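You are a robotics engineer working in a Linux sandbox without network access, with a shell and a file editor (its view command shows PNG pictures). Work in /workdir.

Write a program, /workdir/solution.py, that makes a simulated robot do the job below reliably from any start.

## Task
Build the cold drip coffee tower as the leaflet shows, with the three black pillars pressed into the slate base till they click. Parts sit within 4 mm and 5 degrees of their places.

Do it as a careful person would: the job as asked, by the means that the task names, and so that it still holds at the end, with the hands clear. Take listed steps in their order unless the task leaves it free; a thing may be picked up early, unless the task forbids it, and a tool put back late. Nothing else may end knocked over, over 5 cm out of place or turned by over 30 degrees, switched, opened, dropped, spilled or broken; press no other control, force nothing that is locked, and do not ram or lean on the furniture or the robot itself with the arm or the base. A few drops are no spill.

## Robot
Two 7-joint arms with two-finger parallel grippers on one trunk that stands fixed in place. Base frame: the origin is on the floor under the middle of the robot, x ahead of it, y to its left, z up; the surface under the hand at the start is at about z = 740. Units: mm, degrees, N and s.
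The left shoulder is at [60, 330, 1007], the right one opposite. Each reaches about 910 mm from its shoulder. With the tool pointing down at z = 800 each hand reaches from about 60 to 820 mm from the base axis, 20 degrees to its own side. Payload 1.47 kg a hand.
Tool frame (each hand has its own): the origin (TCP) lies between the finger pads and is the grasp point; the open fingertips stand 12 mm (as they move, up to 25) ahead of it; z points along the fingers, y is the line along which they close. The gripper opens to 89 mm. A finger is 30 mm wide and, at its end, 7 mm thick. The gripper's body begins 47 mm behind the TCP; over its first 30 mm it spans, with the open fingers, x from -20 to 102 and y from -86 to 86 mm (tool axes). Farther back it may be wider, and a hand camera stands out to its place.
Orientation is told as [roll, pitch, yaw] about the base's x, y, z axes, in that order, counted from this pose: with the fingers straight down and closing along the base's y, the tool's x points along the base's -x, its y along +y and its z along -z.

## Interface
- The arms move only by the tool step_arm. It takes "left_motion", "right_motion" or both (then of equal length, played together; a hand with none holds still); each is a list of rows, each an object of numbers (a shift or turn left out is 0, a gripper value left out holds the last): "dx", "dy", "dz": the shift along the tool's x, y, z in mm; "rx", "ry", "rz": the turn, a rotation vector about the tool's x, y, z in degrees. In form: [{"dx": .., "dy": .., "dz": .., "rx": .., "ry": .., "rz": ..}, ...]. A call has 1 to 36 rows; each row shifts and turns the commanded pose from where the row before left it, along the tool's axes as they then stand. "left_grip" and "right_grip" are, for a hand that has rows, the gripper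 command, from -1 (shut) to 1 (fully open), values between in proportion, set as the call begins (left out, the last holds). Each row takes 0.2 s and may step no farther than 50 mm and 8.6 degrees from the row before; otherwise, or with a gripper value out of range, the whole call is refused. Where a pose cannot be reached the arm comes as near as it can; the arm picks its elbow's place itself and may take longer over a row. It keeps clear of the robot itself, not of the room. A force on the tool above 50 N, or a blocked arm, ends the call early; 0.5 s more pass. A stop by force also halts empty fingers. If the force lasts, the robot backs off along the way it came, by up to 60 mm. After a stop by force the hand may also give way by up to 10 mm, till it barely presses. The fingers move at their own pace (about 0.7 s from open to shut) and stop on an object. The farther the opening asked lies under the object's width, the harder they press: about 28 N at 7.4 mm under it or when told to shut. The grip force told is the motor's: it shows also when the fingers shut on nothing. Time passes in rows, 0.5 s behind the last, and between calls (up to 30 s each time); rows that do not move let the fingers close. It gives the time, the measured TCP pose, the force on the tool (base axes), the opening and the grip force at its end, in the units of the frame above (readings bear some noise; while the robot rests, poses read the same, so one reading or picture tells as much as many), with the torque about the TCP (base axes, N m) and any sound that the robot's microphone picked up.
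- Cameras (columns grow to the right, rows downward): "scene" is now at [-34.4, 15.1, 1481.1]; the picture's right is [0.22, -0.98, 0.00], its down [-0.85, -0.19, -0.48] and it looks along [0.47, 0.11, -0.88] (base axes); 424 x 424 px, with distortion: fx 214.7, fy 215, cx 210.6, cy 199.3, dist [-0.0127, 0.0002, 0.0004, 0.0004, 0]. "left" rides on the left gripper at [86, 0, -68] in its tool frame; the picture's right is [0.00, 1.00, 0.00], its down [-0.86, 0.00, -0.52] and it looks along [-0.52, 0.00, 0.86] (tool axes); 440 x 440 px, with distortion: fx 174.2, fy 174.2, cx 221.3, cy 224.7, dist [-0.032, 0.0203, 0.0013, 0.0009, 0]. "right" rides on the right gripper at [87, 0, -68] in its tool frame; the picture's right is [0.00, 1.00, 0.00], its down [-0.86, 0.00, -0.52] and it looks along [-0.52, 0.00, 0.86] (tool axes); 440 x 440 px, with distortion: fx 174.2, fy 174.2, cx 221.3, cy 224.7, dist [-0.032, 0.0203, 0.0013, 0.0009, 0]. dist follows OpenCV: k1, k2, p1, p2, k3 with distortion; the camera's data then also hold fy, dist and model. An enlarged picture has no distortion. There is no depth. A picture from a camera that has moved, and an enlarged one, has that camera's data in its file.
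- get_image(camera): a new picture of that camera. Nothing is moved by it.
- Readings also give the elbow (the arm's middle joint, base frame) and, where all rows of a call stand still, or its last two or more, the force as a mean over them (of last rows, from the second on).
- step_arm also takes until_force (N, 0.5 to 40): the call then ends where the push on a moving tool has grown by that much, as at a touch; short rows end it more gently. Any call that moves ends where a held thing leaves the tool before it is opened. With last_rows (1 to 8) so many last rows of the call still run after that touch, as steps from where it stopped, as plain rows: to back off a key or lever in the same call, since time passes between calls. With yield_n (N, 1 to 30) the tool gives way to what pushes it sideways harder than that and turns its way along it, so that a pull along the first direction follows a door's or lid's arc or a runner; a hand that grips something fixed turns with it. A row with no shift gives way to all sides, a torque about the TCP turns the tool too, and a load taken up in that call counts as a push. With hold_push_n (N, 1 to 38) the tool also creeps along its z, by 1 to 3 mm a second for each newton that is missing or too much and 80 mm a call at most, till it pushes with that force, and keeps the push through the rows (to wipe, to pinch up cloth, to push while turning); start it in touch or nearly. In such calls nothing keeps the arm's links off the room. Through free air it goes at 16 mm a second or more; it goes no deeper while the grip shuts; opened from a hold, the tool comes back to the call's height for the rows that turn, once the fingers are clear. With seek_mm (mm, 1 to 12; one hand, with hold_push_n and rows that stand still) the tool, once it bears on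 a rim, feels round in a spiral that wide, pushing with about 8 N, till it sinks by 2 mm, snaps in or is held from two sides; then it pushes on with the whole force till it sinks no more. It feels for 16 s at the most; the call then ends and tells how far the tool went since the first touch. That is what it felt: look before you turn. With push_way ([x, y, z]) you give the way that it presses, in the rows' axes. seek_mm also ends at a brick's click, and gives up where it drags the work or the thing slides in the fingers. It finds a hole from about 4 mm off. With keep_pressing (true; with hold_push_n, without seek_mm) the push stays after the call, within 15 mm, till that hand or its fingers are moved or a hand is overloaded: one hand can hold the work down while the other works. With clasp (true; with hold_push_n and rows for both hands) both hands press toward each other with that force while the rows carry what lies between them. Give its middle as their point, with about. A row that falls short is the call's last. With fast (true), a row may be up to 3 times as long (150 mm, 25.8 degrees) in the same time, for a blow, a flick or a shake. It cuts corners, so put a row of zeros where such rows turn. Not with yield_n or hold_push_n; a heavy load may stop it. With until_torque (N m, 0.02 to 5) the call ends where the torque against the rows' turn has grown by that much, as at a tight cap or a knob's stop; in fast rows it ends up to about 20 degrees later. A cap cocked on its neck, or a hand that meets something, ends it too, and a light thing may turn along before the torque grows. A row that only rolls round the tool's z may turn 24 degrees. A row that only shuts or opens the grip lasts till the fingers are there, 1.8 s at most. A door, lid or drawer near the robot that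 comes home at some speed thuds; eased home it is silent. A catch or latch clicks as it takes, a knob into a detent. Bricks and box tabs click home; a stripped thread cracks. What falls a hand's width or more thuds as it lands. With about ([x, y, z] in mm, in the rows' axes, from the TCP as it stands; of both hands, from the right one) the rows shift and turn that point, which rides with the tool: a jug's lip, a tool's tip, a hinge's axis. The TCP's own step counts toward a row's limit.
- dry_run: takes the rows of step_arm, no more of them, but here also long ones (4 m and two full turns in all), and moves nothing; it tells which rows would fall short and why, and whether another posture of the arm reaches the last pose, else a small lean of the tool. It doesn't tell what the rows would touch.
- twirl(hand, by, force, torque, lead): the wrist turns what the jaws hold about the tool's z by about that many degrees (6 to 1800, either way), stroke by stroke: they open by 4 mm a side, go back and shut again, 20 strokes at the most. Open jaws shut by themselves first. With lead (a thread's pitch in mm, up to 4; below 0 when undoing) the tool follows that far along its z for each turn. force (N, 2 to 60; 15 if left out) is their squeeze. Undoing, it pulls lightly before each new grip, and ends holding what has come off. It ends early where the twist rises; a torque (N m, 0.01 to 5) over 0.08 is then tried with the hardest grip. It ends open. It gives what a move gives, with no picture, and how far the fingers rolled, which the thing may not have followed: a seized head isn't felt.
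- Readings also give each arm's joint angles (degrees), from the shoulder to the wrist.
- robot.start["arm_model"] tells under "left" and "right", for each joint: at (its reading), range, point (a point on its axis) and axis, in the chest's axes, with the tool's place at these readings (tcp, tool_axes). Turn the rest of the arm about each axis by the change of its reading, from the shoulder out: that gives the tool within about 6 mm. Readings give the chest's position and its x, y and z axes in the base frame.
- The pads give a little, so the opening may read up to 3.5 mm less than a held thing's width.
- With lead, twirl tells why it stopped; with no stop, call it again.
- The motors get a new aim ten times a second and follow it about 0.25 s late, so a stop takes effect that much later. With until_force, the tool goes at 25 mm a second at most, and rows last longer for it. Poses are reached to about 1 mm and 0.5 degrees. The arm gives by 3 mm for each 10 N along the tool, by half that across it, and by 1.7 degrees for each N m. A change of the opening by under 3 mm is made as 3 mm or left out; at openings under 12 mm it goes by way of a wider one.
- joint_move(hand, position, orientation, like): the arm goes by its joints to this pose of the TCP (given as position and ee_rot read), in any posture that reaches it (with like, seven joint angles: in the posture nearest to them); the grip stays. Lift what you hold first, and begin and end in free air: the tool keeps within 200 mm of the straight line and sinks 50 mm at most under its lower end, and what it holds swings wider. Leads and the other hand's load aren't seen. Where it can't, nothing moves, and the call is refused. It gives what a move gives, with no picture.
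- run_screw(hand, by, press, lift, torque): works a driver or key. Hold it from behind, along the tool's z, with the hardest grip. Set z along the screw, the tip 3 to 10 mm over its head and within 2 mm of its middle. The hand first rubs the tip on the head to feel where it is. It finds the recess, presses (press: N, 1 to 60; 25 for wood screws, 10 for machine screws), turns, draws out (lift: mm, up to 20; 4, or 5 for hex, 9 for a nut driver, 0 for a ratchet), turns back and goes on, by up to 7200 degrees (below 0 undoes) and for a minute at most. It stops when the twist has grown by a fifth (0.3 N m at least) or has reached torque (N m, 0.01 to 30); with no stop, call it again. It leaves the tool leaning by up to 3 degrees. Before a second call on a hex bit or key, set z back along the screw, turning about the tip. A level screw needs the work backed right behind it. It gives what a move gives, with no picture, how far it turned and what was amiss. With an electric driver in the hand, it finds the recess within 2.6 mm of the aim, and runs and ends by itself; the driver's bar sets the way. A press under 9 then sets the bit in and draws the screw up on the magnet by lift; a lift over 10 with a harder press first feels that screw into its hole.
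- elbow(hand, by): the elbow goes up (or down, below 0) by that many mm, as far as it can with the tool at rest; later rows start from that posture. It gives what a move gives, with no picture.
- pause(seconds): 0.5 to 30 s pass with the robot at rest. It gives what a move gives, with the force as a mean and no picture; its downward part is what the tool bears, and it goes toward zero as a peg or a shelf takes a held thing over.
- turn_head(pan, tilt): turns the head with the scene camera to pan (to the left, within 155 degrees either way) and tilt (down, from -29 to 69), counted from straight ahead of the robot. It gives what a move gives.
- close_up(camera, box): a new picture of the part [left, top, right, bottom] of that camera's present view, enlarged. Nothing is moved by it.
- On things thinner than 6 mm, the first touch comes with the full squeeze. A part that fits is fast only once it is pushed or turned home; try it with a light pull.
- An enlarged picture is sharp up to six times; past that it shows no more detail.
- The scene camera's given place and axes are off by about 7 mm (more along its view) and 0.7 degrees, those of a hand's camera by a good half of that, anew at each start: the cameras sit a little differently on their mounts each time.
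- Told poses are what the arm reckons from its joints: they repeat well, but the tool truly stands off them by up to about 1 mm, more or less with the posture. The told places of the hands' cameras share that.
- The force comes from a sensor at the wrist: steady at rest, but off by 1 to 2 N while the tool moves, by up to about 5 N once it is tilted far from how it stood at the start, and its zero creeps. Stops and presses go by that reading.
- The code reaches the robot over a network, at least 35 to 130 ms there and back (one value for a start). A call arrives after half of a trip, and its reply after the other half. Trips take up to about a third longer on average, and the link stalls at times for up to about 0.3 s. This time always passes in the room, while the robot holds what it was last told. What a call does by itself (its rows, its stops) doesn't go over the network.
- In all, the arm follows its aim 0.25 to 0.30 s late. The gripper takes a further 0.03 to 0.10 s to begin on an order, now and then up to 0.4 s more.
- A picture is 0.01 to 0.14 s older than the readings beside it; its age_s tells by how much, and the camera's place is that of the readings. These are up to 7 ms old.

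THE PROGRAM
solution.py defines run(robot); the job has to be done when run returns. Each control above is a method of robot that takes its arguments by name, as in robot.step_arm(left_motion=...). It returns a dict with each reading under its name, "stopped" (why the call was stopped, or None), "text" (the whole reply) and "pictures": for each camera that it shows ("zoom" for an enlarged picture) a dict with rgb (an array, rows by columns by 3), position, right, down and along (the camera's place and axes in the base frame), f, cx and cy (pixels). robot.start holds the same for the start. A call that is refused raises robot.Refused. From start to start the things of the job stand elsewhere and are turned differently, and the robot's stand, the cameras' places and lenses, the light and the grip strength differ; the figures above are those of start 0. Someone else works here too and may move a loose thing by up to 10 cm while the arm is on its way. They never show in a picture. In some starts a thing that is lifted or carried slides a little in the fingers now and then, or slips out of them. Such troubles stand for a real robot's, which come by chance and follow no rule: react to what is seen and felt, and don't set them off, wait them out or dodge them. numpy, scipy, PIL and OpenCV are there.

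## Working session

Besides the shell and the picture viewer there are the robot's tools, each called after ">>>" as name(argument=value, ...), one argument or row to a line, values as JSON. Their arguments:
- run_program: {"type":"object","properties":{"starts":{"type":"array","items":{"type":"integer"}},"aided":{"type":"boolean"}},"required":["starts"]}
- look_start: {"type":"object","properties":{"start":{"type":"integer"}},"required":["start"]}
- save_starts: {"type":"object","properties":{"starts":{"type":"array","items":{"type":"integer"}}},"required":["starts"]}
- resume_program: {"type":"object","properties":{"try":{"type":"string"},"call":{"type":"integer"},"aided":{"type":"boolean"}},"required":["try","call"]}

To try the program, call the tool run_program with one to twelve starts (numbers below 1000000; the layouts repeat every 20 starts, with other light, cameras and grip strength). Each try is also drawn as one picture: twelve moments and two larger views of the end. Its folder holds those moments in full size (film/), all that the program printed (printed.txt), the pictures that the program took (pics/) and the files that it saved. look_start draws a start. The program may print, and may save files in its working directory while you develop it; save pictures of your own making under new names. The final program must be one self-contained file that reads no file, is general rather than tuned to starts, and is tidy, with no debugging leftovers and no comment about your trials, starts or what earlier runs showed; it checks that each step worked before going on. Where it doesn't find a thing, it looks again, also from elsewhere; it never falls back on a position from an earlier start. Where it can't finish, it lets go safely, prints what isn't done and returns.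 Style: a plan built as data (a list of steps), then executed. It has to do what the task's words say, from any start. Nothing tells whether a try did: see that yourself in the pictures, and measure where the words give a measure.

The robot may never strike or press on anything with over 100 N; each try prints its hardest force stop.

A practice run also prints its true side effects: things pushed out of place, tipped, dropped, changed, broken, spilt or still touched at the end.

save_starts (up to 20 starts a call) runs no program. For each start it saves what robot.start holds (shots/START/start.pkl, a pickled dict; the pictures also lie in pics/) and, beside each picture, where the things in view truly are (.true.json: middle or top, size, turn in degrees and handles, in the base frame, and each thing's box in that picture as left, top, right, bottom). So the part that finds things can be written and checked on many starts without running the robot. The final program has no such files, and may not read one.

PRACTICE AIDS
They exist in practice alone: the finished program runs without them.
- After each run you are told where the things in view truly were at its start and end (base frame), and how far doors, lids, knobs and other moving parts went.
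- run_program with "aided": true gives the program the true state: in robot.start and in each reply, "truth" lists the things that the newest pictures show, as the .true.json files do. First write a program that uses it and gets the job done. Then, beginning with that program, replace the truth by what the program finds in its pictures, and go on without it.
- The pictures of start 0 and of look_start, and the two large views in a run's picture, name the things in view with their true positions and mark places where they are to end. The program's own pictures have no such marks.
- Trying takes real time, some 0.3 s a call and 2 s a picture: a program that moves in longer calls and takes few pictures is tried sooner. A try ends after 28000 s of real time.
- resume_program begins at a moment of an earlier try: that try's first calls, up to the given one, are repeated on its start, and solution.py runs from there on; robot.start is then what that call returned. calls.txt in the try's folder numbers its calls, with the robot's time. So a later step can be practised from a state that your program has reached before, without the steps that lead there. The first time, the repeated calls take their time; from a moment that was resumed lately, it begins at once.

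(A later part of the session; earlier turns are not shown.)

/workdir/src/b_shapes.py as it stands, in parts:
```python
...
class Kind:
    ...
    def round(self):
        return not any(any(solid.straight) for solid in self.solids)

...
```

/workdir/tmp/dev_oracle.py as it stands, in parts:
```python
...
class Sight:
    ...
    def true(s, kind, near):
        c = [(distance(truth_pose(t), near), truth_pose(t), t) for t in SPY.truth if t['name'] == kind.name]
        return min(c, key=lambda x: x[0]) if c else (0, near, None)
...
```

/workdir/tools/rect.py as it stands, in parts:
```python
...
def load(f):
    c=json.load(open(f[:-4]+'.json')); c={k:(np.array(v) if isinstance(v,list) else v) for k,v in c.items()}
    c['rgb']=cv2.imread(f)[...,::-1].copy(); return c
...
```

```bash
cd /workdir && cat src/f_build.py src/g_plan.py
```

```text
# ---------------------------------------------------------------- building

MARGIN = 18.0
LEANS = (0, 12, 22, 32, 42)


def raised(pose, by):
    return shift(z=by) @ pose


class Builder:
    def __init__(self, robot):
        self.arms = [Arm(robot, "left"), Arm(robot, "right")]
        self.sight = Sight(robot, self.arms)
        self.tower = {}

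    # -- getting about

    def obstacles(self, *left_out):
        return [thing for thing in self.sight.things if thing not in left_out]

    def above(self, arm, pose):
        """The lowest pose over this one at which the hand and its load are clear of everything."""
        return raised(pose, lift_needed(apply(pose[None], arm.skin()), self.obstacles(arm.load), MARGIN)[0])

    def travel(self, arm, goal):
        """Goes over whatever lies between, and ends as near over the goal as is clear."""
        goal = self.above(arm, goal)
        way = arm.straight_way(goal)
        heights = way[:, 2, 3] + lift_needed(apply(way, arm.skin()), self.obstacles(arm.load), MARGIN)
        index = np.arange(len(way))
        slopes = np.linspace(-16, 16, 33)[:, None, None]
        way[:, 2, 3] = (heights + slopes * (index[:, None] - index)).max(2).min(0)
        if distance(way[0], arm.aim) > 3:
            arm.go(way[0], pace=15)
        arm.go(*way[1:], pace=22 if arm.load else 30)
        if distance(way[-1], goal) > 3:
            arm.go(goal, pace=15)

    def outward_pose(self, arm, place, lean):
        return shift(*place) @ tool_turn(bearing(place - arm.shoulder), lean)

    def park(self, arm):
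        """Takes an arm out of the other's way, over the near outer corner of the board on its side."""
        side = np.sign(arm.shoulder[1])
        place = self.sight.boards[arm.side].point(340) + (-140, side * 130, 0)
        pose = self.outward_pose(arm, place, 5)
        if distance(arm.aim, pose) > 5:
            self.travel(arm, pose)
            self.tidy_posture(arm)

    def tidy_posture(self, arm):
        if abs(arm.joints[2]) > 12:
            arm.swing_to(arm.aim)

    def take_over(self, arm):
        for other in self.arms:
            if other is not arm:
                self.park(other)

    # -- looking round

    def look_round(self):
        for arm in self.arms:
            arm.go(raised(arm.aim, max(TABLE + 370 - arm.aim[2, 3], 1)))
        for arm in self.arms[::-1]:
            arm.swing_to(self.outward_pose(arm, arm.shoulder * (1, 1, 0) + (400, 0, TABLE + 370), 25))
        self.sight.find_boards()
        for arm in self.arms:
            self.park(arm)
        for arm in self.arms[::-1]:
            self.take_over(arm)
            board = self.sight.boards[arm.side]
            views = []
            for twist, away in ((0, 440), (70 * np.sign(-arm.shoulder[1]), 400)):
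                self.stand_off(arm, board.point(30), away, twist)
                views.append(self.sight.cameras[arm].close(apply(board.pose, Solid(0, 0, 30, "", (160, 125)).outline(60, 24)[0])))
            self.sight.find_parts(board, views)
            self.calibrate(arm)

    def stand_off(self, arm, point, away, twist, sideways=0.0):
        """Takes the hand to where its camera has the point in the free part of its picture."""
        mount = self.sight.cameras[arm].mount
        seen_at = apply(mount, away * unit(np.array([0, -0.25, 1])))
        heading = bearing(point - arm.shoulder)
        poses = np.array([shift(*point) @ tool_turn(heading, lean) @ turn(z=twist) @ shift(*-seen_at)
                          for lean in range(0, 50, 5)])
        poses[:, 2, 3] += lift_needed(apply(poses, arm.skin()), self.obstacles(arm.load), MARGIN)
        rays = unit(point - apply(poses, mount[:3, 3]))
        costs = arm.postures(poses)[2] + 25 * length(rays[:, :2]) ** 2
        if np.isinf(costs.min()):
            raise Failure(f"the {arm.side} camera cannot get a view from there")
        self.travel(arm, poses[costs.argmin()])

    def calibrate(self, arm):
        views = []
        for twist, away in ((100, 260), (0, 330), (0, 200), (-100, 260)):
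            base = self.sight.base
            self.stand_off(arm, base.point(24), away, twist * np.sign(-arm.shoulder[1]))
            views.append(self.sight.cameras[arm].close(apply(base.pose, base.kind.skin)))
        self.sight.calibrate(views)
        self.tower["base"] = self.sight.base

    # -- choosing a grasp

    def seat(self, step):
        """The pose that the step's part is to have, from the parts that carry it."""
        points = np.array([apply(self.tower[name].pose, step.seat) for name in step.onto])
        if len(points) == 1:
            return shift(*points[0])
        spots = np.array(PILLAR_SPOTS) @ (1, 1j)
        found = points[:, :2] @ (1, 1j)
        yaw = np.angle(np.vdot(spots - spots.mean(), found - found.mean()), deg=True)
        return shift(*points.mean(0)) @ turn(z=yaw) @ shift(-spots.mean().real, -spots.mean().imag)

    def costs(self, arm, thing, poses, grasps, left_out=()):
        """How awkward it is to have the hand at the part, and to come down to it, for each pose and grasp."""
        tools = poses @ grasps
        points = apply(tools, hand_skin(round(thing.kind.width + thing.kind.room)))
        room = clearance(points, self.obstacles(thing, *left_out), 20)
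        hovers = tools.copy()
        both = np.concatenate([points, apply(tools @ inverse(grasps), thing.kind.skin)], 1)
        hovers[:, 2, 3] += np.maximum(lift_needed(both, self.obstacles(thing), MARGIN), 60)
        strain = np.maximum(arm.postures(tools)[2], arm.postures(hovers)[2])
        return np.where((room > 1) & (tools[:, 2, 2] < -0.6), strain + ((20 - room) / 5) ** 2, np.inf)

    def seat_options(self, arm, step, thing, grasp):
        """The ways that the part may be turned in its seat, and their costs."""
        spins = range(0, 360, 10) if thing.kind.round else (0,)
        turns = np.array([turn(z=spin) for spin in spins])
        return turns, self.costs(arm, thing, self.seat(step) @ turns, grasp, [self.tower[name] for name in step.onto])

    def choose(self, step, things):
        """The part, arm and grasp with which the step is easiest."""
        options = []
        for thing in things:
            kind = thing.kind
            for arm in sorted(self.arms, key=lambda arm: length(arm.shoulder[:2] - thing.pose[:2, 3]) * 0 + abs(arm.shoulder[1] + 130 - thing.pose[1, 3])):
                found = []
                for lean in LEANS:
                    for spins in [range(0, 360, 10)] if kind.round else [(0,), (180,)]:
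                        grasps = np.array([grasp_pose(kind, spin, lean) for spin in spins])
                        taking = self.costs(arm, thing, thing.pose, grasps)
                        grasp = grasps[taking.argmin()]
                        cost = taking.min() + self.seat_options(arm, step, thing, grasp)[1].min() + (lean / 16) ** 2
                        if np.isfinite(cost):
                            found.append((cost, thing, arm, grasp))
                options += found
                if found:
                    break
        if not options:
            raise Failure(f"no hand can bring the {step.name} to its place")
        return min(options, key=lambda option: option[0])[1:]

    # -- taking and placing

    def take(self, arm, thing, grasp):
        kind = thing.kind
        if abs(arm.opening - kind.width - kind.room) > 2:
            arm.grip(kind.width + kind.room)
        self.travel(arm, raised(thing.pose @ grasp, 50))
        expected = thing.pose
        self.sight.spot(arm, thing)
        if distance(thing.pose, expected) > 10:
            raise Failure(f"the {kind.name} has been moved")
        tool = thing.pose @ grasp
        arm.go(raised(tool, arm.aim[2, 3] - tool[2, 3]), pace=8)
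        arm.go(tool, pace=5, until_force=6)
        arm.settle(tool, (0, 0, 15))
        hold = inverse(arm.pose) @ tool
        arm.grip(0)
        if abs(arm.opening - kind.width) > 4:
            raise Failure(f"the fingers missed the {kind.name}")
        arm.load, arm.hold = thing, shift(hold[0, 3], 0, hold[2, 3]) @ inverse(grasp)
        arm.go(raised(arm.aim, 28), pace=4)

    def put(self, arm, step):
        thing = arm.load
        carriers = [self.tower[name] for name in step.onto]
        turns, costs = self.seat_options(arm, step, thing, inverse(arm.hold))
        spin = turns[costs.argmin()]

        def seated():
            return self.seat(step) @ spin @ inverse(arm.hold)

        aside = shift(*-50 * unit(seated()[:3, 0] * (1, 1, 0)))
        self.travel(arm, aside @ raised(seated(), step.depth + 30))
        self.sight.measure(arm, carriers)
        self.sight.measure_load(arm)
        self.travel(arm, seated())
        self.insert(arm, step, seated())
        if step.click:
            self.press(arm, step, seated())
        thing.pose = arm.pose @ arm.hold
        self.let_go(arm)

    def insert(self, arm, step, seated):
        """Lowers the load into its seat. Each touch on a rim narrows down where the seat can be."""
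        foot = apply(arm.hold, (0, 0, arm.load.kind.foot))
        offsets = np.array(list(product(np.linspace(-5, 5, 41), repeat=2)))
        belief = np.exp(-(length(offsets) / 1.6) ** 2 / 2)
        fitting = length(offsets[:, None] - offsets) < 0.9
        for _ in range(14):
            over = shift(*offsets[(fitting @ belief).argmax()], step.depth + 3) @ seated
            arm.go(over, pace=5, until_force=6)
            arm.settle(over, foot)
            free = arm.feel()
            if self.lower(arm, step, seated):
                return
            force, torque = arm.feel() - free
            touched = (apply(arm.pose, foot) - apply(seated, foot))[:2]
            lever = arm.pose[:3, :3] @ foot
            bearing_point = np.cross((0, 0, 1), torque - np.cross(lever, force))[:2] / max(force[2], 1)
            log('   rim: gap', round(arm.pose[2, 3] - seated[2, 3], 1), 'at', touched.round(1), 'F', force.round(1), 'p', bearing_point.round())
            belief *= np.where(length(offsets - touched) < 0.9, 0.15, 1)
            arm.go(raised(arm.aim, over[2, 3] - arm.aim[2, 3]), pace=4)
        raise Failure(f"the {step.name} does not go into its place")

    def lower(self, arm, step, seated):
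        """Goes down till the load bears, and leans on it. Tells whether it has gone in."""
        def gap():
            return arm.pose[2, 3] - seated[2, 3]

        enough = step.depth - 2.5 if step.click else 1.6
        while True:
            arm.move(raised(arm.aim, -gap() - 3), pace=1.2, until_force=3.5)
            touch = gap()
            if touch < enough:
                return True
            arm.move(raised(arm.aim, -3), pace=1.5)
            if gap() < enough:
                return True
            if gap() > touch - 1.5:
                return False

    def press(self, arm, step, seated):
        """Presses the load down till it clicks; the arm bends under the force, so it is kept upright by feedback."""
        def level_with_tool():
            return raised(seated, arm.pose[2, 3] - seated[2, 3])

        seated = shift(*(apply(arm.pose, arm.hold[:3, 3]) - apply(seated, arm.hold[:3, 3]))[:2] * 0.7) @ seated
        for _ in range(22):
            if "snap" in arm.move(raised(arm.correction(level_with_tool(), 0.7), -2), pace=6)["text"]:
                arm.move(raised(arm.correction(level_with_tool(), 0.7), -1.5), pace=6)
                arm.move(raised(level_with_tool(), -1), pace=6)
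                return
        raise Failure(f"the {step.name} did not click")

    def let_go(self, arm):
        kind = arm.load.kind
        arm.grip(kind.width + kind.room)
        arm.load = arm.hold = None
        arm.go(self.above(arm, raised(arm.aim, 30)), pace=6)

    def recover(self, arm):
        """After a failure: backs off upward, and looks for the load if it has left the fingers."""
        lost = arm.load
        if lost and abs(arm.opening - lost.kind.width) < 4:
            lost = None
        elif lost:
            lost.pose = arm.pose @ arm.hold
            arm.load = arm.hold = None
        if not arm.load and arm.opening < 40:
            arm.grip(arm.opening + 24)
        arm.move(self.above(arm, raised(arm.aim, 30)), pace=6)
        if lost:
            self.sight.search(arm, lost)

    def carry_out(self, step):
        things = [thing for thing in self.sight.things if thing.kind is step.kind and thing not in self.tower.values()]
        arm = None
        for attempt in range(4):
            try:
                if not (arm and arm.load):
                    thing, arm, grasp = self.choose(step, things)
                    things = [thing]
                    self.take_over(arm)
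                    if len(step.onto) > 1 and not attempt:
                        carriers = [self.tower[name] for name in step.onto]
                        self.stand_off(arm, np.mean([each.point(each.kind.height) for each in carriers], 0), 210, 0)
                        self.sight.measure(arm, carriers)
                    self.take(arm, thing, grasp)
                self.put(arm, step)
                self.sight.measure(arm, [thing])
                self.tower[step.name] = thing
                return
            except Failure:
                if arm is None:
                    raise
                self.recover(arm)
        raise Failure(f"the {step.name} is not in its place")
# ---------------------------------------------------------------- the plan, in the leaflet's order

@dataclass(frozen=True)
class Step:
    """A part goes `depth` deep into its `seat`, which is given in the frame of the parts that it goes `onto`."""
    name: str
    kind: Kind
    onto: tuple
    seat: tuple
    depth: float
    click: bool = False


BLACK_PILLARS = ("first black pillar", "second black pillar", "third black pillar")
BRASS_PILLARS = ("first brass pillar", "second brass pillar", "third brass pillar")

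PLAN = [
    Step("beaker", BEAKER, ("base",), (0, 0, 24), 6),
    *[Step(name, BLACK_PILLAR, ("base",), (*spot, 12), 12, click=True) for name, spot in zip(BLACK_PILLARS, PILLAR_SPOTS)],
    Step("lower deck", DECK, BLACK_PILLARS, (0, 0, 107), 23),
    Step("grounds cup", CUP, ("lower deck",), (0, 0, -12), 22),
    Step("drip screen", SCREEN, ("grounds cup",), (0, 0, 51), 16),
    *[Step(name, BRASS_PILLAR, (below,), (0, 0, 117), 13) for name, below in zip(BRASS_PILLARS, BLACK_PILLARS)],
    Step("upper deck", DECK, BRASS_PILLARS, (0, 0, 85), 14),
    Step("water tank", TANK, ("upper deck",), (0, 0, -24), 9),
    Step("lid", LID, ("water tank",), (0, 0, 91), 5),
]


def run(robot):
    builder = Builder(robot)
    builder.look_round()
    for step in PLAN:
        builder.carry_out(step)
    for arm in builder.arms:
        builder.park(arm)
```

```bash
cd /workdir && cat tmp/dev_log.py tmp/dev_oracle.py tools/data.py tools/mock.py tools/brief.sh tools/events.py tools/shots.py tools/build.py
```

```text
# ---- dev: logging wrapper
import pickle, time, traceback
LOGF = open('log.txt', 'w')
def log(*a):
    print(*a, file=LOGF, flush=True)
KINDS = {k.name: k for k in (BASE, DECK, BLACK_PILLAR, BRASS_PILLAR, BEAKER, CUP, SCREEN, TANK, LID, PEG_BOARD, RACK_BOARD)}
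class Spy:
    def __init__(s, robot):
        s.r = robot; s.start = robot.start; s.Refused = robot.Refused; s.n = 0; s.truth = robot.start.get('truth'); s.clock = 0; s.calls=[]
    def __getattr__(s, name):
        def call(**kw):
            r = getattr(s.r, name)(**kw); s.n += 1; s.clock = r.get('clock', s.clock)
            if r.get('truth'): s.truth = r['truth']
            s.calls.append((s.n, name, {k: v for k, v in r.items() if k not in ('pictures', 'text')}))
            h = 'left' if 'left_motion' in kw or kw.get('hand') == 'left' or kw.get('camera') == 'left' else 'right'
            extra = [l for l in r['text'].split('\n') if not l.startswith(('left_', 'right_', 'clock', 'chest', 'head', 'left j', 'right j'))]
            if name in ('get_image', 'close_up'): log(f'  #{s.n} {s.clock} {name} {h}')
            elif name == 'dry_run': log(f'  #{s.n}', extra)
            else:
                o = {k: (round(v,2) if isinstance(v,float) else v) for k, v in kw.items() if not k.endswith('motion') and k not in ('like', 'position', 'orientation', 'hand')}
                log(f'  #{s.n} {s.clock} {h[0]} n{len(kw.get(h + "_motion", []))}', o or '', r[h + '_position'], r[h + '_ee_rot'], 'F', r[h + '_ft_force'], 'M', r[h + '_wrist_torque'], 'op', r[h + '_opening'], 'J', np.round(r[h + '_joint angles']).astype(int).tolist(), ' '.join(extra)[:200])
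            return r
        return call
def truth_pose(t):
    k = KINDS[t['name']]; c = np.array(t['centre'], float)
    yaw = t['yaw'] + (90 if 'board' in t['name'] else 0)
    P = shift(*c) @ turn(y=-t['tilt'] if t['tilt'] > 8 else 0) @ turn(z=yaw)
    return P @ shift(0, -{'slate base': 7.5, 'walnut deck': 15.5}.get(t['name'], 0), -t['size'][2] / 2)
SHOTS = []
def keep(tag, view, things=(), **kw):
    arm = view.camera.arm
    SHOTS.append(dict(tag=tag, side=arm.side, pic=view.picture, tool=view.tool, opening=view.opening, truth=SPY.truth, n=SPY.n,
                      world=[(t.kind.name, t.pose) for t in SIGHT.things], which=[SIGHT.things.index(t) for t in things],
                      load=SIGHT.things.index(arm.load) if arm.load else None, hold=arm.hold, **kw))
_run = run
def run(robot):
    global SPY
    SPY = Spy(robot)
    t0 = time.process_time()
    try: _run(SPY)
    except Exception: log(traceback.format_exc()); print(traceback.format_exc()[-600:])
    finally:
        pickle.dump(dict(shots=SHOTS, calls=SPY.calls, start={k: v for k, v in robot.start.items()}), open('data.pkl', 'wb'))
        print('calls', SPY.n, 'clock', SPY.clock, 'cpu', round(time.process_time() - t0), 'pics', len(SHOTS))
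def _trace(cls, name):
    f = getattr(cls, name)
    def g(self, *a, **k):
        log(name.upper(), *[getattr(x, 'name', None) or getattr(getattr(x, 'kind', None), 'name', None) or getattr(x, 'side', '') for x in a])
        try: return f(self, *a, **k)
        except Failure as e: log('FAILURE in', name, e); raise
    setattr(cls, name, g)
for _n in ('carry_out', 'take', 'put', 'insert', 'press', 'let_go', 'park', 'calibrate', 'recover'): _trace(Builder, _n)
# ---- dev: truth instead of sight
class Sight:
    def __init__(s, robot, arms):
        global SIGHT
        SIGHT = s
        s.robot, s.arms = robot, arms
        s.cameras = {a: Camera(robot, a) for a in arms}
        s.things = [Thing(TABLE_TOP, shift(z=TABLE))]; s.boards = {}
    def add(s, truth):
        for t in truth:
            if t['name'] not in KINDS: continue
            P = truth_pose(t)
            if not any(x.kind.name == t['name'] and distance(x.pose, P) < 30 for x in s.things): s.things.append(Thing(KINDS[t['name']], P))
    def find_boards(s):
        s.add(s.robot.start['truth'])
        for a in s.arms:
            v = s.cameras[a].wide(); s.add(SPY.truth); keep('boards', v)
        one = lambda k: [t for t in s.things if t.kind is k][0]
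        s.boards = dict(left=one(RACK_BOARD), right=one(PEG_BOARD)); s.base = one(BASE)
        c = (s.boards['left'].point(0) + s.boards['right'].point(0)) / 2
        s.things.append(Thing(LEAFLET, shift(c[0] + 175, c[1], TABLE)))
    def find_parts(s, board, views):
        s.add(SPY.truth)
        for v in views: keep('parts', v)
    def calibrate(s, views):
        for v in views: keep('calib', v, [s.base])
    def true(s, kind, near):
        c = [(distance(truth_pose(t), near), truth_pose(t), t) for t in SPY.truth if t['name'] == kind.name]
        return min(c, key=lambda x: x[0]) if c else (0, near, None)
    def spot(s, arm, thing):
        s.measure(arm, [thing], 'spot')
    def measure(s, arm, things, tag='measure'):
        v = s.cameras[arm].close(np.vstack([apply(t.pose, t.kind.skin) for t in things])); keep(tag, v, things)
        if tag == 'spot' and 2 < s.true(things[0].kind, things[0].pose)[0] or s.true(things[0].kind, things[0].pose)[2] is None:
            keep('wide', s.cameras[arm].wide(), things)
        for t in things:
            d, P, rec = s.true(t.kind, t.pose)
            if d > 105: continue
            if t.kind.round and (not rec or rec['tilt'] <= 8): P = shift(*P[:3, 3]) @ turn(z=bearing(t.pose[:3, 0]))
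            log('   truth', t.kind.name, 'moved', (P - t.pose)[:3, 3].round(1), rec and (rec['centre'], rec['yaw'], rec['tilt'], rec['foot_top_z']))
            if d > 1.2 or not t.kind.round: t.pose = P
    def measure_load(s, arm):
        t = arm.load; E = arm.pose @ arm.hold
        v = s.cameras[arm].close(apply(E, t.kind.skin)); keep('load', v, [t])
        d, P, rec = s.true(t.kind, E)
        e = (P @ shift(z=t.kind.height / 2) - E @ shift(z=t.kind.height / 2))[:3, 3]
        log('   load', t.kind.name, 'off', e.round(1), 'in tool', (arm.pose[:3, :3].T @ e).round(1), rec and rec['tilt'])
        if length(e) > 1.3: arm.hold = inverse(arm.pose) @ shift(*e) @ E
    def search(s, arm, thing):
        keep('lost', s.cameras[arm].wide(), [thing])
        s.robot.get_image(camera='scene')
        others = [t for t in s.things if t is not thing and t.kind is thing.kind]
        c = [t for t in SPY.truth if t['name'] == thing.kind.name and all(distance(truth_pose(t), o.pose) > 8 for o in others)]
        log('   search', c)
        if not c or c[0]['tilt'] > 30: raise Failure('lying')
        thing.pose = truth_pose(c[0])
        keep('lost', s.cameras[arm].close(apply(thing.pose, thing.kind.skin) * 1.0), [thing])
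"""Offline access to kept shots, with the current sources."""
import sys,glob,pickle,json,os,time,types
os.environ['OMP_NUM_THREADS']='1'; os.environ['OPENBLAS_NUM_THREADS']='1'
for f in sorted(glob.glob('/workdir/src/*.py')): exec(compile(open(f).read(),f,'exec'))
cv2.setNumThreads(1)
np.set_printoptions(suppress=True,precision=2,linewidth=200)
src=open('/workdir/tmp/dev_log.py').read()
exec(src[src.index('KINDS ='):src.index('class Spy')]); exec(src[src.index('def truth_pose'):src.index('SHOTS = []')])
log=lambda *a:None
RUNS=['011_start0']+[f'012_start{n}' for n in (21,42,66,87,109,133,156,179)]
class Run:
    def __init__(s,name):
        s.name=name; d=pickle.load(open(f'/workdir/runs/{name}/data.pkl','rb')); s.shots,s.calls,s.start=d['shots'],d['calls'],d['start']
        s.arms={k:Arm(s,k) for k in ('left','right')}; s.cams={k:Camera(s,a) for k,a in s.arms.items()}
        if os.path.exists(f'/workdir/tmp/cal_{name}.pkl'):
            for k,e in pickle.load(open(f'/workdir/tmp/cal_{name}.pkl','rb')).items(): s.cams[k].error=e
    def view(s,i):
        h=s.shots[i]; s.arms[h['side']].opening=h['opening']; pic=dict(h['pic'])
        if 'dist' in pic:
            K=np.array([[pic['f'],0,pic['cx']],[0,pic['f'],pic['cy']],[0,0,1]]); pic['rgb']=cv2.undistort(pic['rgb'],K,np.array(pic['dist']))
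        return View(s.cams[h['side']],pic)
    def world(s,i): return [Thing(KINDS[n],P) if n in KINDS else None for n,P in s.shots[i]['world']]
    def truth(s,i,kind,near):
        c=[(distance(truth_pose(t),near),truth_pose(t),t) for t in s.shots[i]['truth'] if t['name']==kind.name]
        return min(c,key=lambda x:x[0]) if c else (999,near,None)
    def tagged(s,tag,side=None): return [i for i,h in enumerate(s.shots) if h['tag']==tag and side in (None,h['side'])]
def draw(view,items,others=(),label='',S=2):
    im=cv2.resize(view.rgb.astype(np.uint8),None,fx=S,fy=S,interpolation=cv2.INTER_CUBIC)
    im=(255*(im/255.)**0.7).astype(np.uint8)
    for kind,pose in items:
        pt,px,nm,sh=(e[0] for e in view.contours(kind,pose[None])); sh=sh&view.in_sight(pt,others)
        m=view.edge_match(px,nm,1.5)
        for p,v in zip(px[sh],m[sh]): cv2.circle(im,(int((p.real+.5)*S*4-2),int((p.imag+.5)*S*4-2)),3*S,(0,255,0) if v>.4 else (255,0,0),-1,cv2.LINE_AA,2)
    cv2.putText(im,label,(3,13*S),0,0.42*S,(255,255,0),S); return im
def sheet(ims,cols,S=None,out='/workdir/tmp/m.png'):
    ims=[cv2.resize(i,(S,S),interpolation=cv2.INTER_AREA) if S else i for i in ims]
    while len(ims)%cols: ims.append(ims[0]*0)
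    cv2.imwrite(out,np.vstack([np.hstack(ims[i:i+cols]) for i in range(0,len(ims),cols)])[...,::-1])
"""Offline check of the planner: ideal robot, truth as sight."""
import sys,glob,pickle,json,os,time
os.environ['OMP_NUM_THREADS']='1'
for f in sorted(glob.glob('/workdir/src/*.py')): exec(open(f).read())
src=open('/workdir/tmp/dev_log.py').read()
exec(src[src.index('KINDS ='):src.index('class Spy')]); exec(src[src.index('def truth_pose'):src.index('SHOTS = []')])
log=lambda *a:None
class Mock:
    def __init__(s,n):
        s.start=pickle.load(open(f'/workdir/shots/{n}/start.pkl','rb'))
        s.truth=[t for f in sorted(glob.glob(f'/workdir/shots/{n}/pics/*.true.json')) for t in json.load(open(f))['things']]
        if not any('rack' in t['name'] for t in s.truth):
            c=[t for t in s.truth if 'peg' in t['name']][0]['centre']; s.truth.append(dict(name='bamboo rack board',centre=[c[0],c[1]+530,751],size=[250,320,22],yaw=-90,tilt=0))
class Cam:
    def __init__(s,robot,arm): s.mount=inverse(arm.pose)@camera_pose(robot.start['pictures'][arm.side])
    def close(s,p): return None
    def wide(s): return None
class Sight:
    def __init__(s,robot,arms):
        s.cameras={a:Cam(robot,a) for a in arms}; s.things=[Thing(TABLE_TOP,shift(z=TABLE))]
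        for t in robot.truth:
            if t['name'] in KINDS:
                P=truth_pose(t)
                if not any(x.kind.name==t['name'] and distance(x.pose,P)<30 for x in s.things): s.things.append(Thing(KINDS[t['name']],P))
        one=lambda k:[t for t in s.things if t.kind is k][0]
        s.boards=dict(left=one(RACK_BOARD),right=one(PEG_BOARD)); s.base=one(BASE)
        c=(s.boards['left'].point(0)+s.boards['right'].point(0))/2
        s.things.append(Thing(LEAFLET,shift(c[0]+175,c[1],TABLE)))
    def __getattr__(s,n): return lambda *a,**k: True
ST={}
def move(s,*poses,pace=30.,**o):
    rows=s.rows(poses,pace); ST['t']+=len(rows)*.2+.8
    way=np.array([blend(a,b,k) for a,b in zip([s.aim,*poses],poses) for k in (.5,1)])
    q,p,strain=s.postures(way)
    ST['stretch']=max(ST['stretch'],length(p[:,5]-s.shoulder).max()); ST['j6']=min(ST['j6'],q[:,5].min()); ST['j7']=max(ST['j7'],abs(q[:,6]).max()); ST['j5']=max(ST['j5'],abs(q[:,4]).max())
    if np.isinf(strain).any(): ST['bad'].append((ST['step'],s.side,way[np.isinf(strain)][0][:3,3].round().tolist(),q[np.isinf(strain)][0].round().tolist()))
    s.aim=s.pose=poses[-1]; s.joints=q[-1]
    return dict(stopped=None,text='snap')
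Arm.move=move
def grip(s,o): s.opening=o or ST['w']; ST['t']+=1.2
Arm.grip=grip
Arm.swing_to=lambda s,p:(setattr(s,'aim',p),setattr(s,'pose',p))
Arm.feel=lambda s:np.zeros((2,3))
Builder.lower=lambda s,arm,step,seated:(arm.move(seated,pace=1.2),True)[1]
Builder.press=lambda s,*a:None
_take=Builder.take
def take(s,arm,thing,grasp):
    ST['w']=thing.kind.width
    room=clearance(apply((thing.pose@grasp)[None],hand_skin(round(thing.kind.width+thing.kind.room))),[t for t in s.obstacles(thing) if t.kind is not TABLE_TOP and (t.kind.name[:6]!='bamboo' or thing.kind.height>40)])[0]
    ST['out'].append(f"{thing.kind.name.split()[-1][:4]}:{arm.side[0]}{180-tilt(grasp):.0f}/{room:.0f}"); _take(s,arm,thing,grasp)
Builder.take=take
for n in map(int,sys.argv[1:]):
    ST.update(t=0,stretch=0,j6=180,j7=0,j5=0,bad=[],out=[],step='look'); t0=time.time()
    b=Builder(Mock(n))
    try:
        b.look_round()
        for step in PLAN: ST['step']=step.name; b.carry_out(step)
        for a in b.arms: b.park(a)
    except Failure as e: print('   FAIL',e)
    print(n,' '.join(ST['out']),*[f"{k}={ST[k]:.0f}" for k in ('t','stretch','j5','j6','j7')],f'cpu{time.time()-t0:.0f}',ST['bad'][:2],flush=True)
#!/bin/bash
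grep -v "^  #\|^PARK\|^PUT\|^LET_GO\|^INSERT" $1/log.txt | cut -c1-${2:-170}
"""What moved, by the truth, other than with the hand."""
import sys,pickle,numpy as np
for run in sys.argv[1:]:
    d=pickle.load(open(f'/workdir/runs/{run}/data.pkl','rb')); print('==',run)
    last={}
    lines={int(l.split()[0][1:]):l for l in open(f'/workdir/runs/{run}/log.txt') if l.startswith('  #')}
    for n,name,r in d['calls']:
        for h in('left','right'):
            pass
        l=lines.get(n,'')
        if 'heard' in l and 'snap' not in l or 'left the tool' in l: print(n,l.split('J [')[0][:110],l.split(']')[-1][:90].strip())
"""python3 tools/shots.py RUN COLS SIZE idx... : montage of kept shots"""
import sys,pickle,cv2,numpy as np
d=pickle.load(open(f'/workdir/runs/{sys.argv[1]}/data.pkl','rb'))['shots']; cols,S=int(sys.argv[2]),int(sys.argv[3])
idx=[i for a in sys.argv[4:] for i in (range(*map(int,a.split(':'))) if ':' in a else [int(a)])]
ims=[]
for i in idx:
    if i>=len(d): continue
    im=cv2.resize(d[i]['pic']['rgb'],(S,S),interpolation=cv2.INTER_AREA); cv2.putText(im,f"{i} {d[i]['tag']} f{d[i]['pic']['f']:.0f}",(2,12),0,0.45,(0,255,0),1); ims.append(im)
while len(ims)%cols: ims.append(ims[0]*0)
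cv2.imwrite('/workdir/tmp/m.png',np.vstack([np.hstack(ims[i:i+cols]) for i in range(0,len(ims),cols)])[...,::-1])
import sys,glob
text='\n\n'.join(open(f).read().strip('\n')+'\n' for f in sorted(glob.glob('/workdir/src/*.py')))
for f in sys.argv[1:]: text+='\n\n'+open(f).read()
open('/workdir/solution.py','w').write(text)
compile(text,'solution.py','exec')
print(len(text.split('\n')),'lines')
```

```bash
cd /workdir && for f in t3 t4 t8 t9 t10; do echo "#### $f"; cat tmp/$f.py; done; ls runs/012_start42 runs/012_start42/film; cat runs/012_start42/printed.txt | head -40
```

```text
#### t3
exec(open('/workdir/tools/data.py').read())
out=pickle.load(open('/workdir/tmp/basefits.pkl','rb'))
R={n:Run(n) for n in RUNS}
V=[]
for name,side,i,P,P2 in out:
    R[name].cams[side].error=np.eye(4); v=R[name].view(i)
    if agreement(BASE,P2[None],[v],0)[0]>.5: V.append((v,P2))
def resid(pts,dirs,rng=1.5):
    "mean offset (mm) of the nearest edge along the in-plane normal, per point"
    nrm=np.cross(dirs,[0,0,1.]); offs=np.linspace(-rng,rng,61); acc=np.zeros((len(pts),61))
    for v,P in V:
        q=pts[:,None]+offs[None,:,None]*nrm[:,None]; px=v.project(apply(P,q.reshape(-1,3))); n=1j*np.exp(1j*np.angle(v.project(apply(P,(q+.1*dirs[:,None]).reshape(-1,3)))-px))
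        acc+=v.edge_match(px,n,.8).reshape(len(pts),-1)/len(V)
    w=np.maximum(acc-acc.max(1,keepdims=True)*.6,0); return (w*offs).sum(1)/w.sum(1),acc.max(1)
def circ(c,r,z,rng=1.5):
    p,d=circle(z,r,c).outline(z,4); o,m=resid(p,d,rng); n=np.cross(d,[0,0,1.])
    s=np.linalg.lstsq(np.c_[n[:,:2],np.ones(len(n))],o,rcond=None)[0]; print('circle',np.array(c)+s[:2],r+s[2],z,m.mean().round(2))
def line(a,b,rng=1.5):
    a,b=np.array(a,float),np.array(b,float); p=np.linspace(a,b,6); d=np.tile(unit(b-a),(6,1)); o,m=resid(p,d,rng); print('line',(p+np.cross(d,[0,0,1.])*o[:,None])[:,int(abs(d[0,0])>.5)],m.mean().round(2))
for c in PILLAR_SPOTS: circ(c,5.3,24)
circ((0,0),34,30); circ((0,0),30.5,30)
line((85,-55,24),(85,70,24)); line((-85,-55,24),(-85,70,24)); line((-75,80,24),(75,80,24)); line((-75,-65,24),(75,-65,24))
line((-25,-57,24),(25,-57,24),3); line((-25,-44,24),(25,-44,24),2.5); line((30,-55,24),(30,-46,24),2.5); line((-30,-55,24),(-30,-46,24),2.5)
a=np.arange(-92,92,.2); X,Y=np.meshgrid(a,a+7); acc=0
for v,P in V:
    px=v.project(apply(P,np.dstack([X,Y,X*0+24]).reshape(-1,3))).reshape(X.shape)
    acc=acc+cv2.remap(v.rgb,px.real.astype('f'),px.imag.astype('f'),cv2.INTER_LINEAR)/len(V)
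cv2.imwrite('/workdir/tmp/m.png',np.clip(acc*1.5,0,255)[::-1,:,::-1])
#### t4
exec(open('/workdir/tools/data.py').read())
from scipy.optimize import least_squares
out=pickle.load(open('/workdir/tmp/basefits.pkl','rb'))
pts=BASE.solids[0].outline(24,.5)[0]
for name in RUNS:
    r=Run(name); cal={}
    for side in ('left','right'):
        cam=r.cams[side]; cam.error=np.eye(4)
        o=[x for x in out if x[:2]==(name,side)]; V=[r.view(x[2]) for x in o]; P=o[0][3]
        seen=[v.project(apply(x[4],pts)) for v,x in zip(V,o)]
        def res(x,prior=True):
            cam.error=shift(*x[:3])@turn(*x[3:6]); B=displaced(P,x[6:])
            e=np.array([(v.project(apply(B,pts))-s)/v.focal*distance(v.pose,B) for v,s in zip(V,seen)])
            return np.r_[e.real.ravel(),e.imag.ravel(),x/[4,4,4,.5,.5,.5,50,50,.5,.1,.1,20]] if prior else e
        s=least_squares(res,np.zeros(12),loss='soft_l1'); e=res(s.x,False); cal[side]=cam.error
        print(name,side[0],'cam',s.x[:6],'base',s.x[6:],'rms',np.sqrt((abs(e)**2).mean(1)))
    pickle.dump(cal,open(f'/workdir/tmp/cal_{name}.pkl','wb'))
#### t8
exec(open('/workdir/tools/data.py').read())
ims=[]
for name in RUNS:
    r=Run(name)
    for c in r.cams.values(): c.error=np.eye(4)
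    V=[r.view(i) for i in r.tagged('boards')]; W=r.world(r.tagged('calib')[-1]); t0=time.time(); items=[]
    places=grid(shift(560,0,TABLE),(250,600),16); out=[]
    for k in range(3):
        G=turned(places,range(0,180,6)); m=Search(RACK_BOARD,V,(4,4,1,0,0,1.5)).run(*G)
        t=min((t for t in W if t and 'board' in t.kind.name),key=lambda t:distance(t.pose,m.pose))
        out.append(f"{(m.pose-t.pose)[:3,3].round()} {wrapped(2*(bearing(m.pose[:3,0])-bearing(t.pose[:3,0])))/2:.1f} s{m.share:.2f} n{m.seen}")
        items.append((RACK_BOARD,m.pose)); places=places[BOARD.side_distance(apply(inverse(m.pose),places[:,:3,3]))>100]
    t1=time.time(); places=grid((items[0][1]+items[1][1])/2*np.eye(4)[3]+np.diag([1,1,1,0]),(200,160),10)
    for k in range(2):
        m=Search(BASE,V,(2.5,2.5,1,0,0,2.5)).run(*turned(places,range(0,360,10))); t=[t for t in W if t and t.kind is BASE][0]
        out.append(f"B {(m.pose-t.pose)[:3,3].round()} {wrapped((bearing(m.pose[:3,0])-bearing(t.pose[:3,0]))):.1f} s{m.share:.2f} n{m.seen}")
        items.append((BASE,m.pose)); places=places[length(places[:,:3,3]-m.pose[:3,3])>60]
    print(name[-5:],' | '.join(out),f'{t1-t0:.0f} {time.time()-t1:.0f}',flush=True)
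#### t9
exec(open('/workdir/tools/data.py').read())
KIT={'left':[(BLACK_PILLAR,3,10,1),(DECK,2,20,.5)],'right':[(BRASS_PILLAR,3,8,1),(CUP,1,24,1),(TANK,1,10,1),(BEAKER,1,8,1),(LID,1,8,8),(SCREEN,1,8,8)]}
ims=[]
for name in RUNS[int(sys.argv[1])::2]:
    r=Run(name); W=r.world(r.tagged('calib')[-1])
    for side,kit in KIT.items():
        V=[r.view(i) for i in r.tagged('parts',side)]; board=[t for t in W if t and t.kind is (RACK_BOARD if side=='left' else PEG_BOARD)][0]; out=[]; items=[]; found=[]
        for kind,n,z,tl in kit:
            step=6 if kind.round else 10
            places=grid(raised(board.pose,z),(200,165) if kind.round else (130,90),step); t0=time.time(); o=[]
            for k in range(n+1):
                m=Search(kind,V,(step/4,step/4,1.5,tl,tl,0 if kind.round else 2.5),found).run(*(places if kind.round else turned(places,range(0,360,10))))
                t=min((t for t in W if t and t.kind is kind),key=lambda t:distance(t.pose,m.pose))
                e=apply(m.pose,(0,0,kind.height/2))-t.point(kind.height/2)
                o.append((f"{length(e[:2]):.1f},{e[2]:.1f},t{tilt(m.pose):.0f}" if length(e)<15 else 'X')+f" {m.share:.2f}/{Search(kind,V,(0,)*6).colour_scores(m.pose[None],0)[0]:.2f}")
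                places=places[length((places-m.pose)[:,:2,3])>(60 if not kind.round else kind.radius+10)]
                if k<n: items.append((kind,m.pose)); found.append(Thing(kind,m.pose))
            out.append(f"{kind.name[:5]}{kind.name[-3:]}({time.time()-t0:.0f}s) "+'; '.join(o))
        print(name[-4:],' | '.join(out),flush=True)
        if side=='right': ims.append(draw(V[0],items))
sheet(ims,3,640,f'/workdir/tmp/m{sys.argv[1]}.png')
#### t10
exec(open('/workdir/tools/data.py').read())
import collections
S=collections.defaultdict(list); rng=np.random.default_rng(0); bad=[]
for name in RUNS[int(sys.argv[1])::2]:
    r=Run(name)
    for i,h in enumerate(r.shots):
        if h['tag'] not in ('spot','measure','load'): continue
        if name[-2:] in ('21','66','87','56') and any(hh['tag']=='load' and hh['world'][hh['which'][0]][0]=='drip screen' for hh in r.shots[:i]): break
        W=r.world(i); v=r.view(i)
        if h['load'] is not None: W[h['load']].pose=v.hand.pose@h['hold']
        for w in h['which']:
            t=W[w]; k=t.kind; d,P,rec=r.truth(i,k,t.pose)
            if d>8: continue
            others=[o for o in W if o and o is not t and distance(o.pose,P)<250]
            t0=time.time()
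            if h['tag']=='load':
                G=t.pose; se=Search(k,[v],(2.5,.8,1.5,.5,2.5,.5),others,inverse(h['hold'])@shift(z=fingertip(k.width)-12))
            else:
                G=shift(*rng.normal(0,1.5,2),0)@P
                tl={BASE:.1,DECK:.5,LID:4,SCREEN:4}.get(k,1)
                se=Search(k,[v],(3,3,.7,tl,tl,0 if k.round else 1),others)
            m=se.run(G); dt=time.time()-t0
            top=(0,0,k.height if k.round else 0) if h['tag']!='load' else (0,0,k.foot)
            e=apply(m.pose,top)-apply(P if h['tag']!='load' else G,top); Rm=v.hand.pose[:3,:3] if h['tag']=='load' else turn(z=bearing(v.hand.pose[:3,0]))[:3,:3]
            f=[]
            for dist in (15,40):
                a=rng.uniform(0,6.28); mf=se.run(shift(dist*np.cos(a),dist*np.sin(a),0)@G); f.append(mf.share if distance(mf.pose,m.pose)>3 else 0)
            col=se.colour_scores(m.pose[None],0)[0]
            key=(k.name,h['tag']+('+' if h['tag']=='measure' and (h['load'] is not None or len(h['which'])>1) else ''))
            S[key].append([*(e@Rm),tilt(inverse(P if h['tag']!='load' else G)@m.pose),m.share,m.seen,max(f),col,dt])
            if (m.share<.4 or length(e)>3) and m.seen>20: bad.append((name,i,k.name,round(m.share,2),m.seen,e.round(1).tolist()))
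pickle.dump((dict(S),bad),open(f'/workdir/tmp/s{sys.argv[1]}.pkl','wb'))
runs/012_start42:
calls.txt
data.pkl
film
film.png
log.txt
pics
printed.txt
solution.py

runs/012_start42/film:
00_0s.png
01_13s.png
02_29s.png
03_43s.png
04_55s.png
05_68s.png
06_86s.png
07_100s.png
08_119s.png
09_134s.png
10_161s.png
11_162s.png
~~~~~^^^^^^
  File "solution.py", line 832, in g
    try: return f(self, *a, **k)
                ~^^^^^^^^^^^^^^^
  File "solution.py", line 742, in carry_out
    self.recover(arm)
    ~~~~~~~~~~~~^^^^^
  File "solution.py", line 832, in g
    try: return f(self, *a, **k)
                ~^^^^^^^^^^^^^^^
  File "solution.py", line 719, in recover
    self.sight.search(arm, lost)
    ~~~~~~~~~~~~~~~~~^^^^^^^^^^^
  File "solution.py", line 892, in search
    if not c or c[0]['tilt'] > 30: raise Failure('lying')
                                   ^^^^^^^^^^^^^^^^^^^^^^
<run_path>.Failure: lying

calls 97 clock 161.4 cpu 11 pics 24
```

View /workdir/start0/pics/000_scene.png

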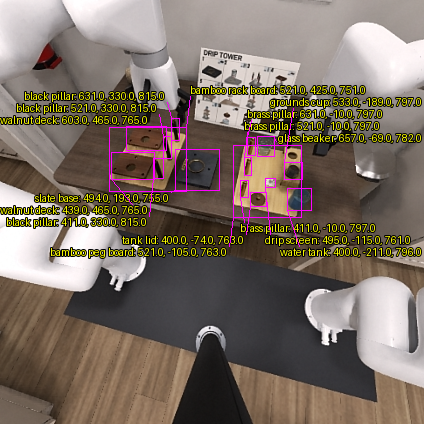

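```bash
cd /workdir && python3 tools/shots.py 012_start42 6 320 0:24 && python3 - <<'E'
import json,glob
for n in range(20):
    T={}
    for f in sorted(glob.glob(f'shots/{n}/pics/*.true.json')):
        for t in json.load(open(f))['things']:
            T[(t['name'],round(t['centre'][0]),round(t['centre'][1]))]=t
    print(n,' '.join(f"{k[0].split()[-2][:2] if 'board' in k[0] else k[0].split()[-1][:3]}({k[1]},{k[2]},{t['yaw']:.0f})" for k,t in T.items() if 'board' in k[0] or 'base' in k[0] or 'deck' in k[0]))
E
```

```text
0 bas(494,193,179) dec(439,465,-90) dec(603,465,-90) pe(521,-105,-90) ra(521,425,-90)
1 bas(588,164,115) dec(489,465,-90) dec(653,465,-90) pe(571,-105,-90) ra(571,425,-90)
2 bas(567,206,38) dec(539,515,-90) dec(703,515,-90) pe(621,-55,-90)
3 bas(600,50,74) dec(496,354,-85) dec(660,368,-85) pe(601,-202,-90) ra(582,321,-85)
4 bas(459,56,-4) dec(439,365,-90) dec(603,365,-90) pe(521,-205,-90) ra(521,325,-90)
5 bas(510,172,30) dec(439,465,-90) dec(603,465,-90) ra(521,425,-90) pe(521,-105,-90)
6 bas(595,127,-172) dec(538,416,-88) dec(702,422,-88) ra(622,379,-88) pe(621,-155,-90)
7 bas(556,159,143) dec(450,463,-92) dec(614,457,-92) pe(521,-105,-90) ra(530,420,-92)
8 bas(465,111,-29) dec(434,410,-89) dec(598,413,-89) pe(544,-157,-90) ra(517,371,-89)
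9 bas(433,57,37) dec(435,355,-85) dec(598,368,-85) ra(520,322,-85) pe(525,-207,-91)
10 bas(578,111,24) dec(540,408,-87) dec(703,416,-87) pe(622,-151,-88) ra(623,372,-87)
11 bas(525,106,9) dec(439,415,-90) dec(603,415,-90) pe(521,-155,-90) ra(521,375,-90)
12 bas(502,106,62) dec(448,423,-90) dec(612,425,-90) pe(521,-155,-90) ra(530,384,-90)
13 bas(514,215,-99) dec(490,507,-86) dec(654,517,-86) pe(571,-55,-90) ra(575,472,-86)
14 bas(435,55,122) dec(435,352,-86) dec(598,365,-86) ra(520,319,-86) pe(521,-205,-90)
15 bas(609,140,170) dec(489,465,-90) dec(653,465,-90) pe(571,-105,-90) ra(571,425,-90)
16 bas(579,81,82) dec(485,362,-88) dec(649,368,-88) ra(568,325,-88) pe(571,-205,-90)
17 bas(435,53,85) dec(431,358,-87) dec(594,367,-87) pe(533,-202,-87) ra(515,322,-87)
18 bas(556,198,7) dec(439,465,-90) dec(603,465,-90) pe(521,-105,-90) ra(521,425,-90)
19 bas(562,58,-87) dec(489,365,-90) dec(653,365,-90) ra(571,325,-90) pe(571,-205,-90)
```

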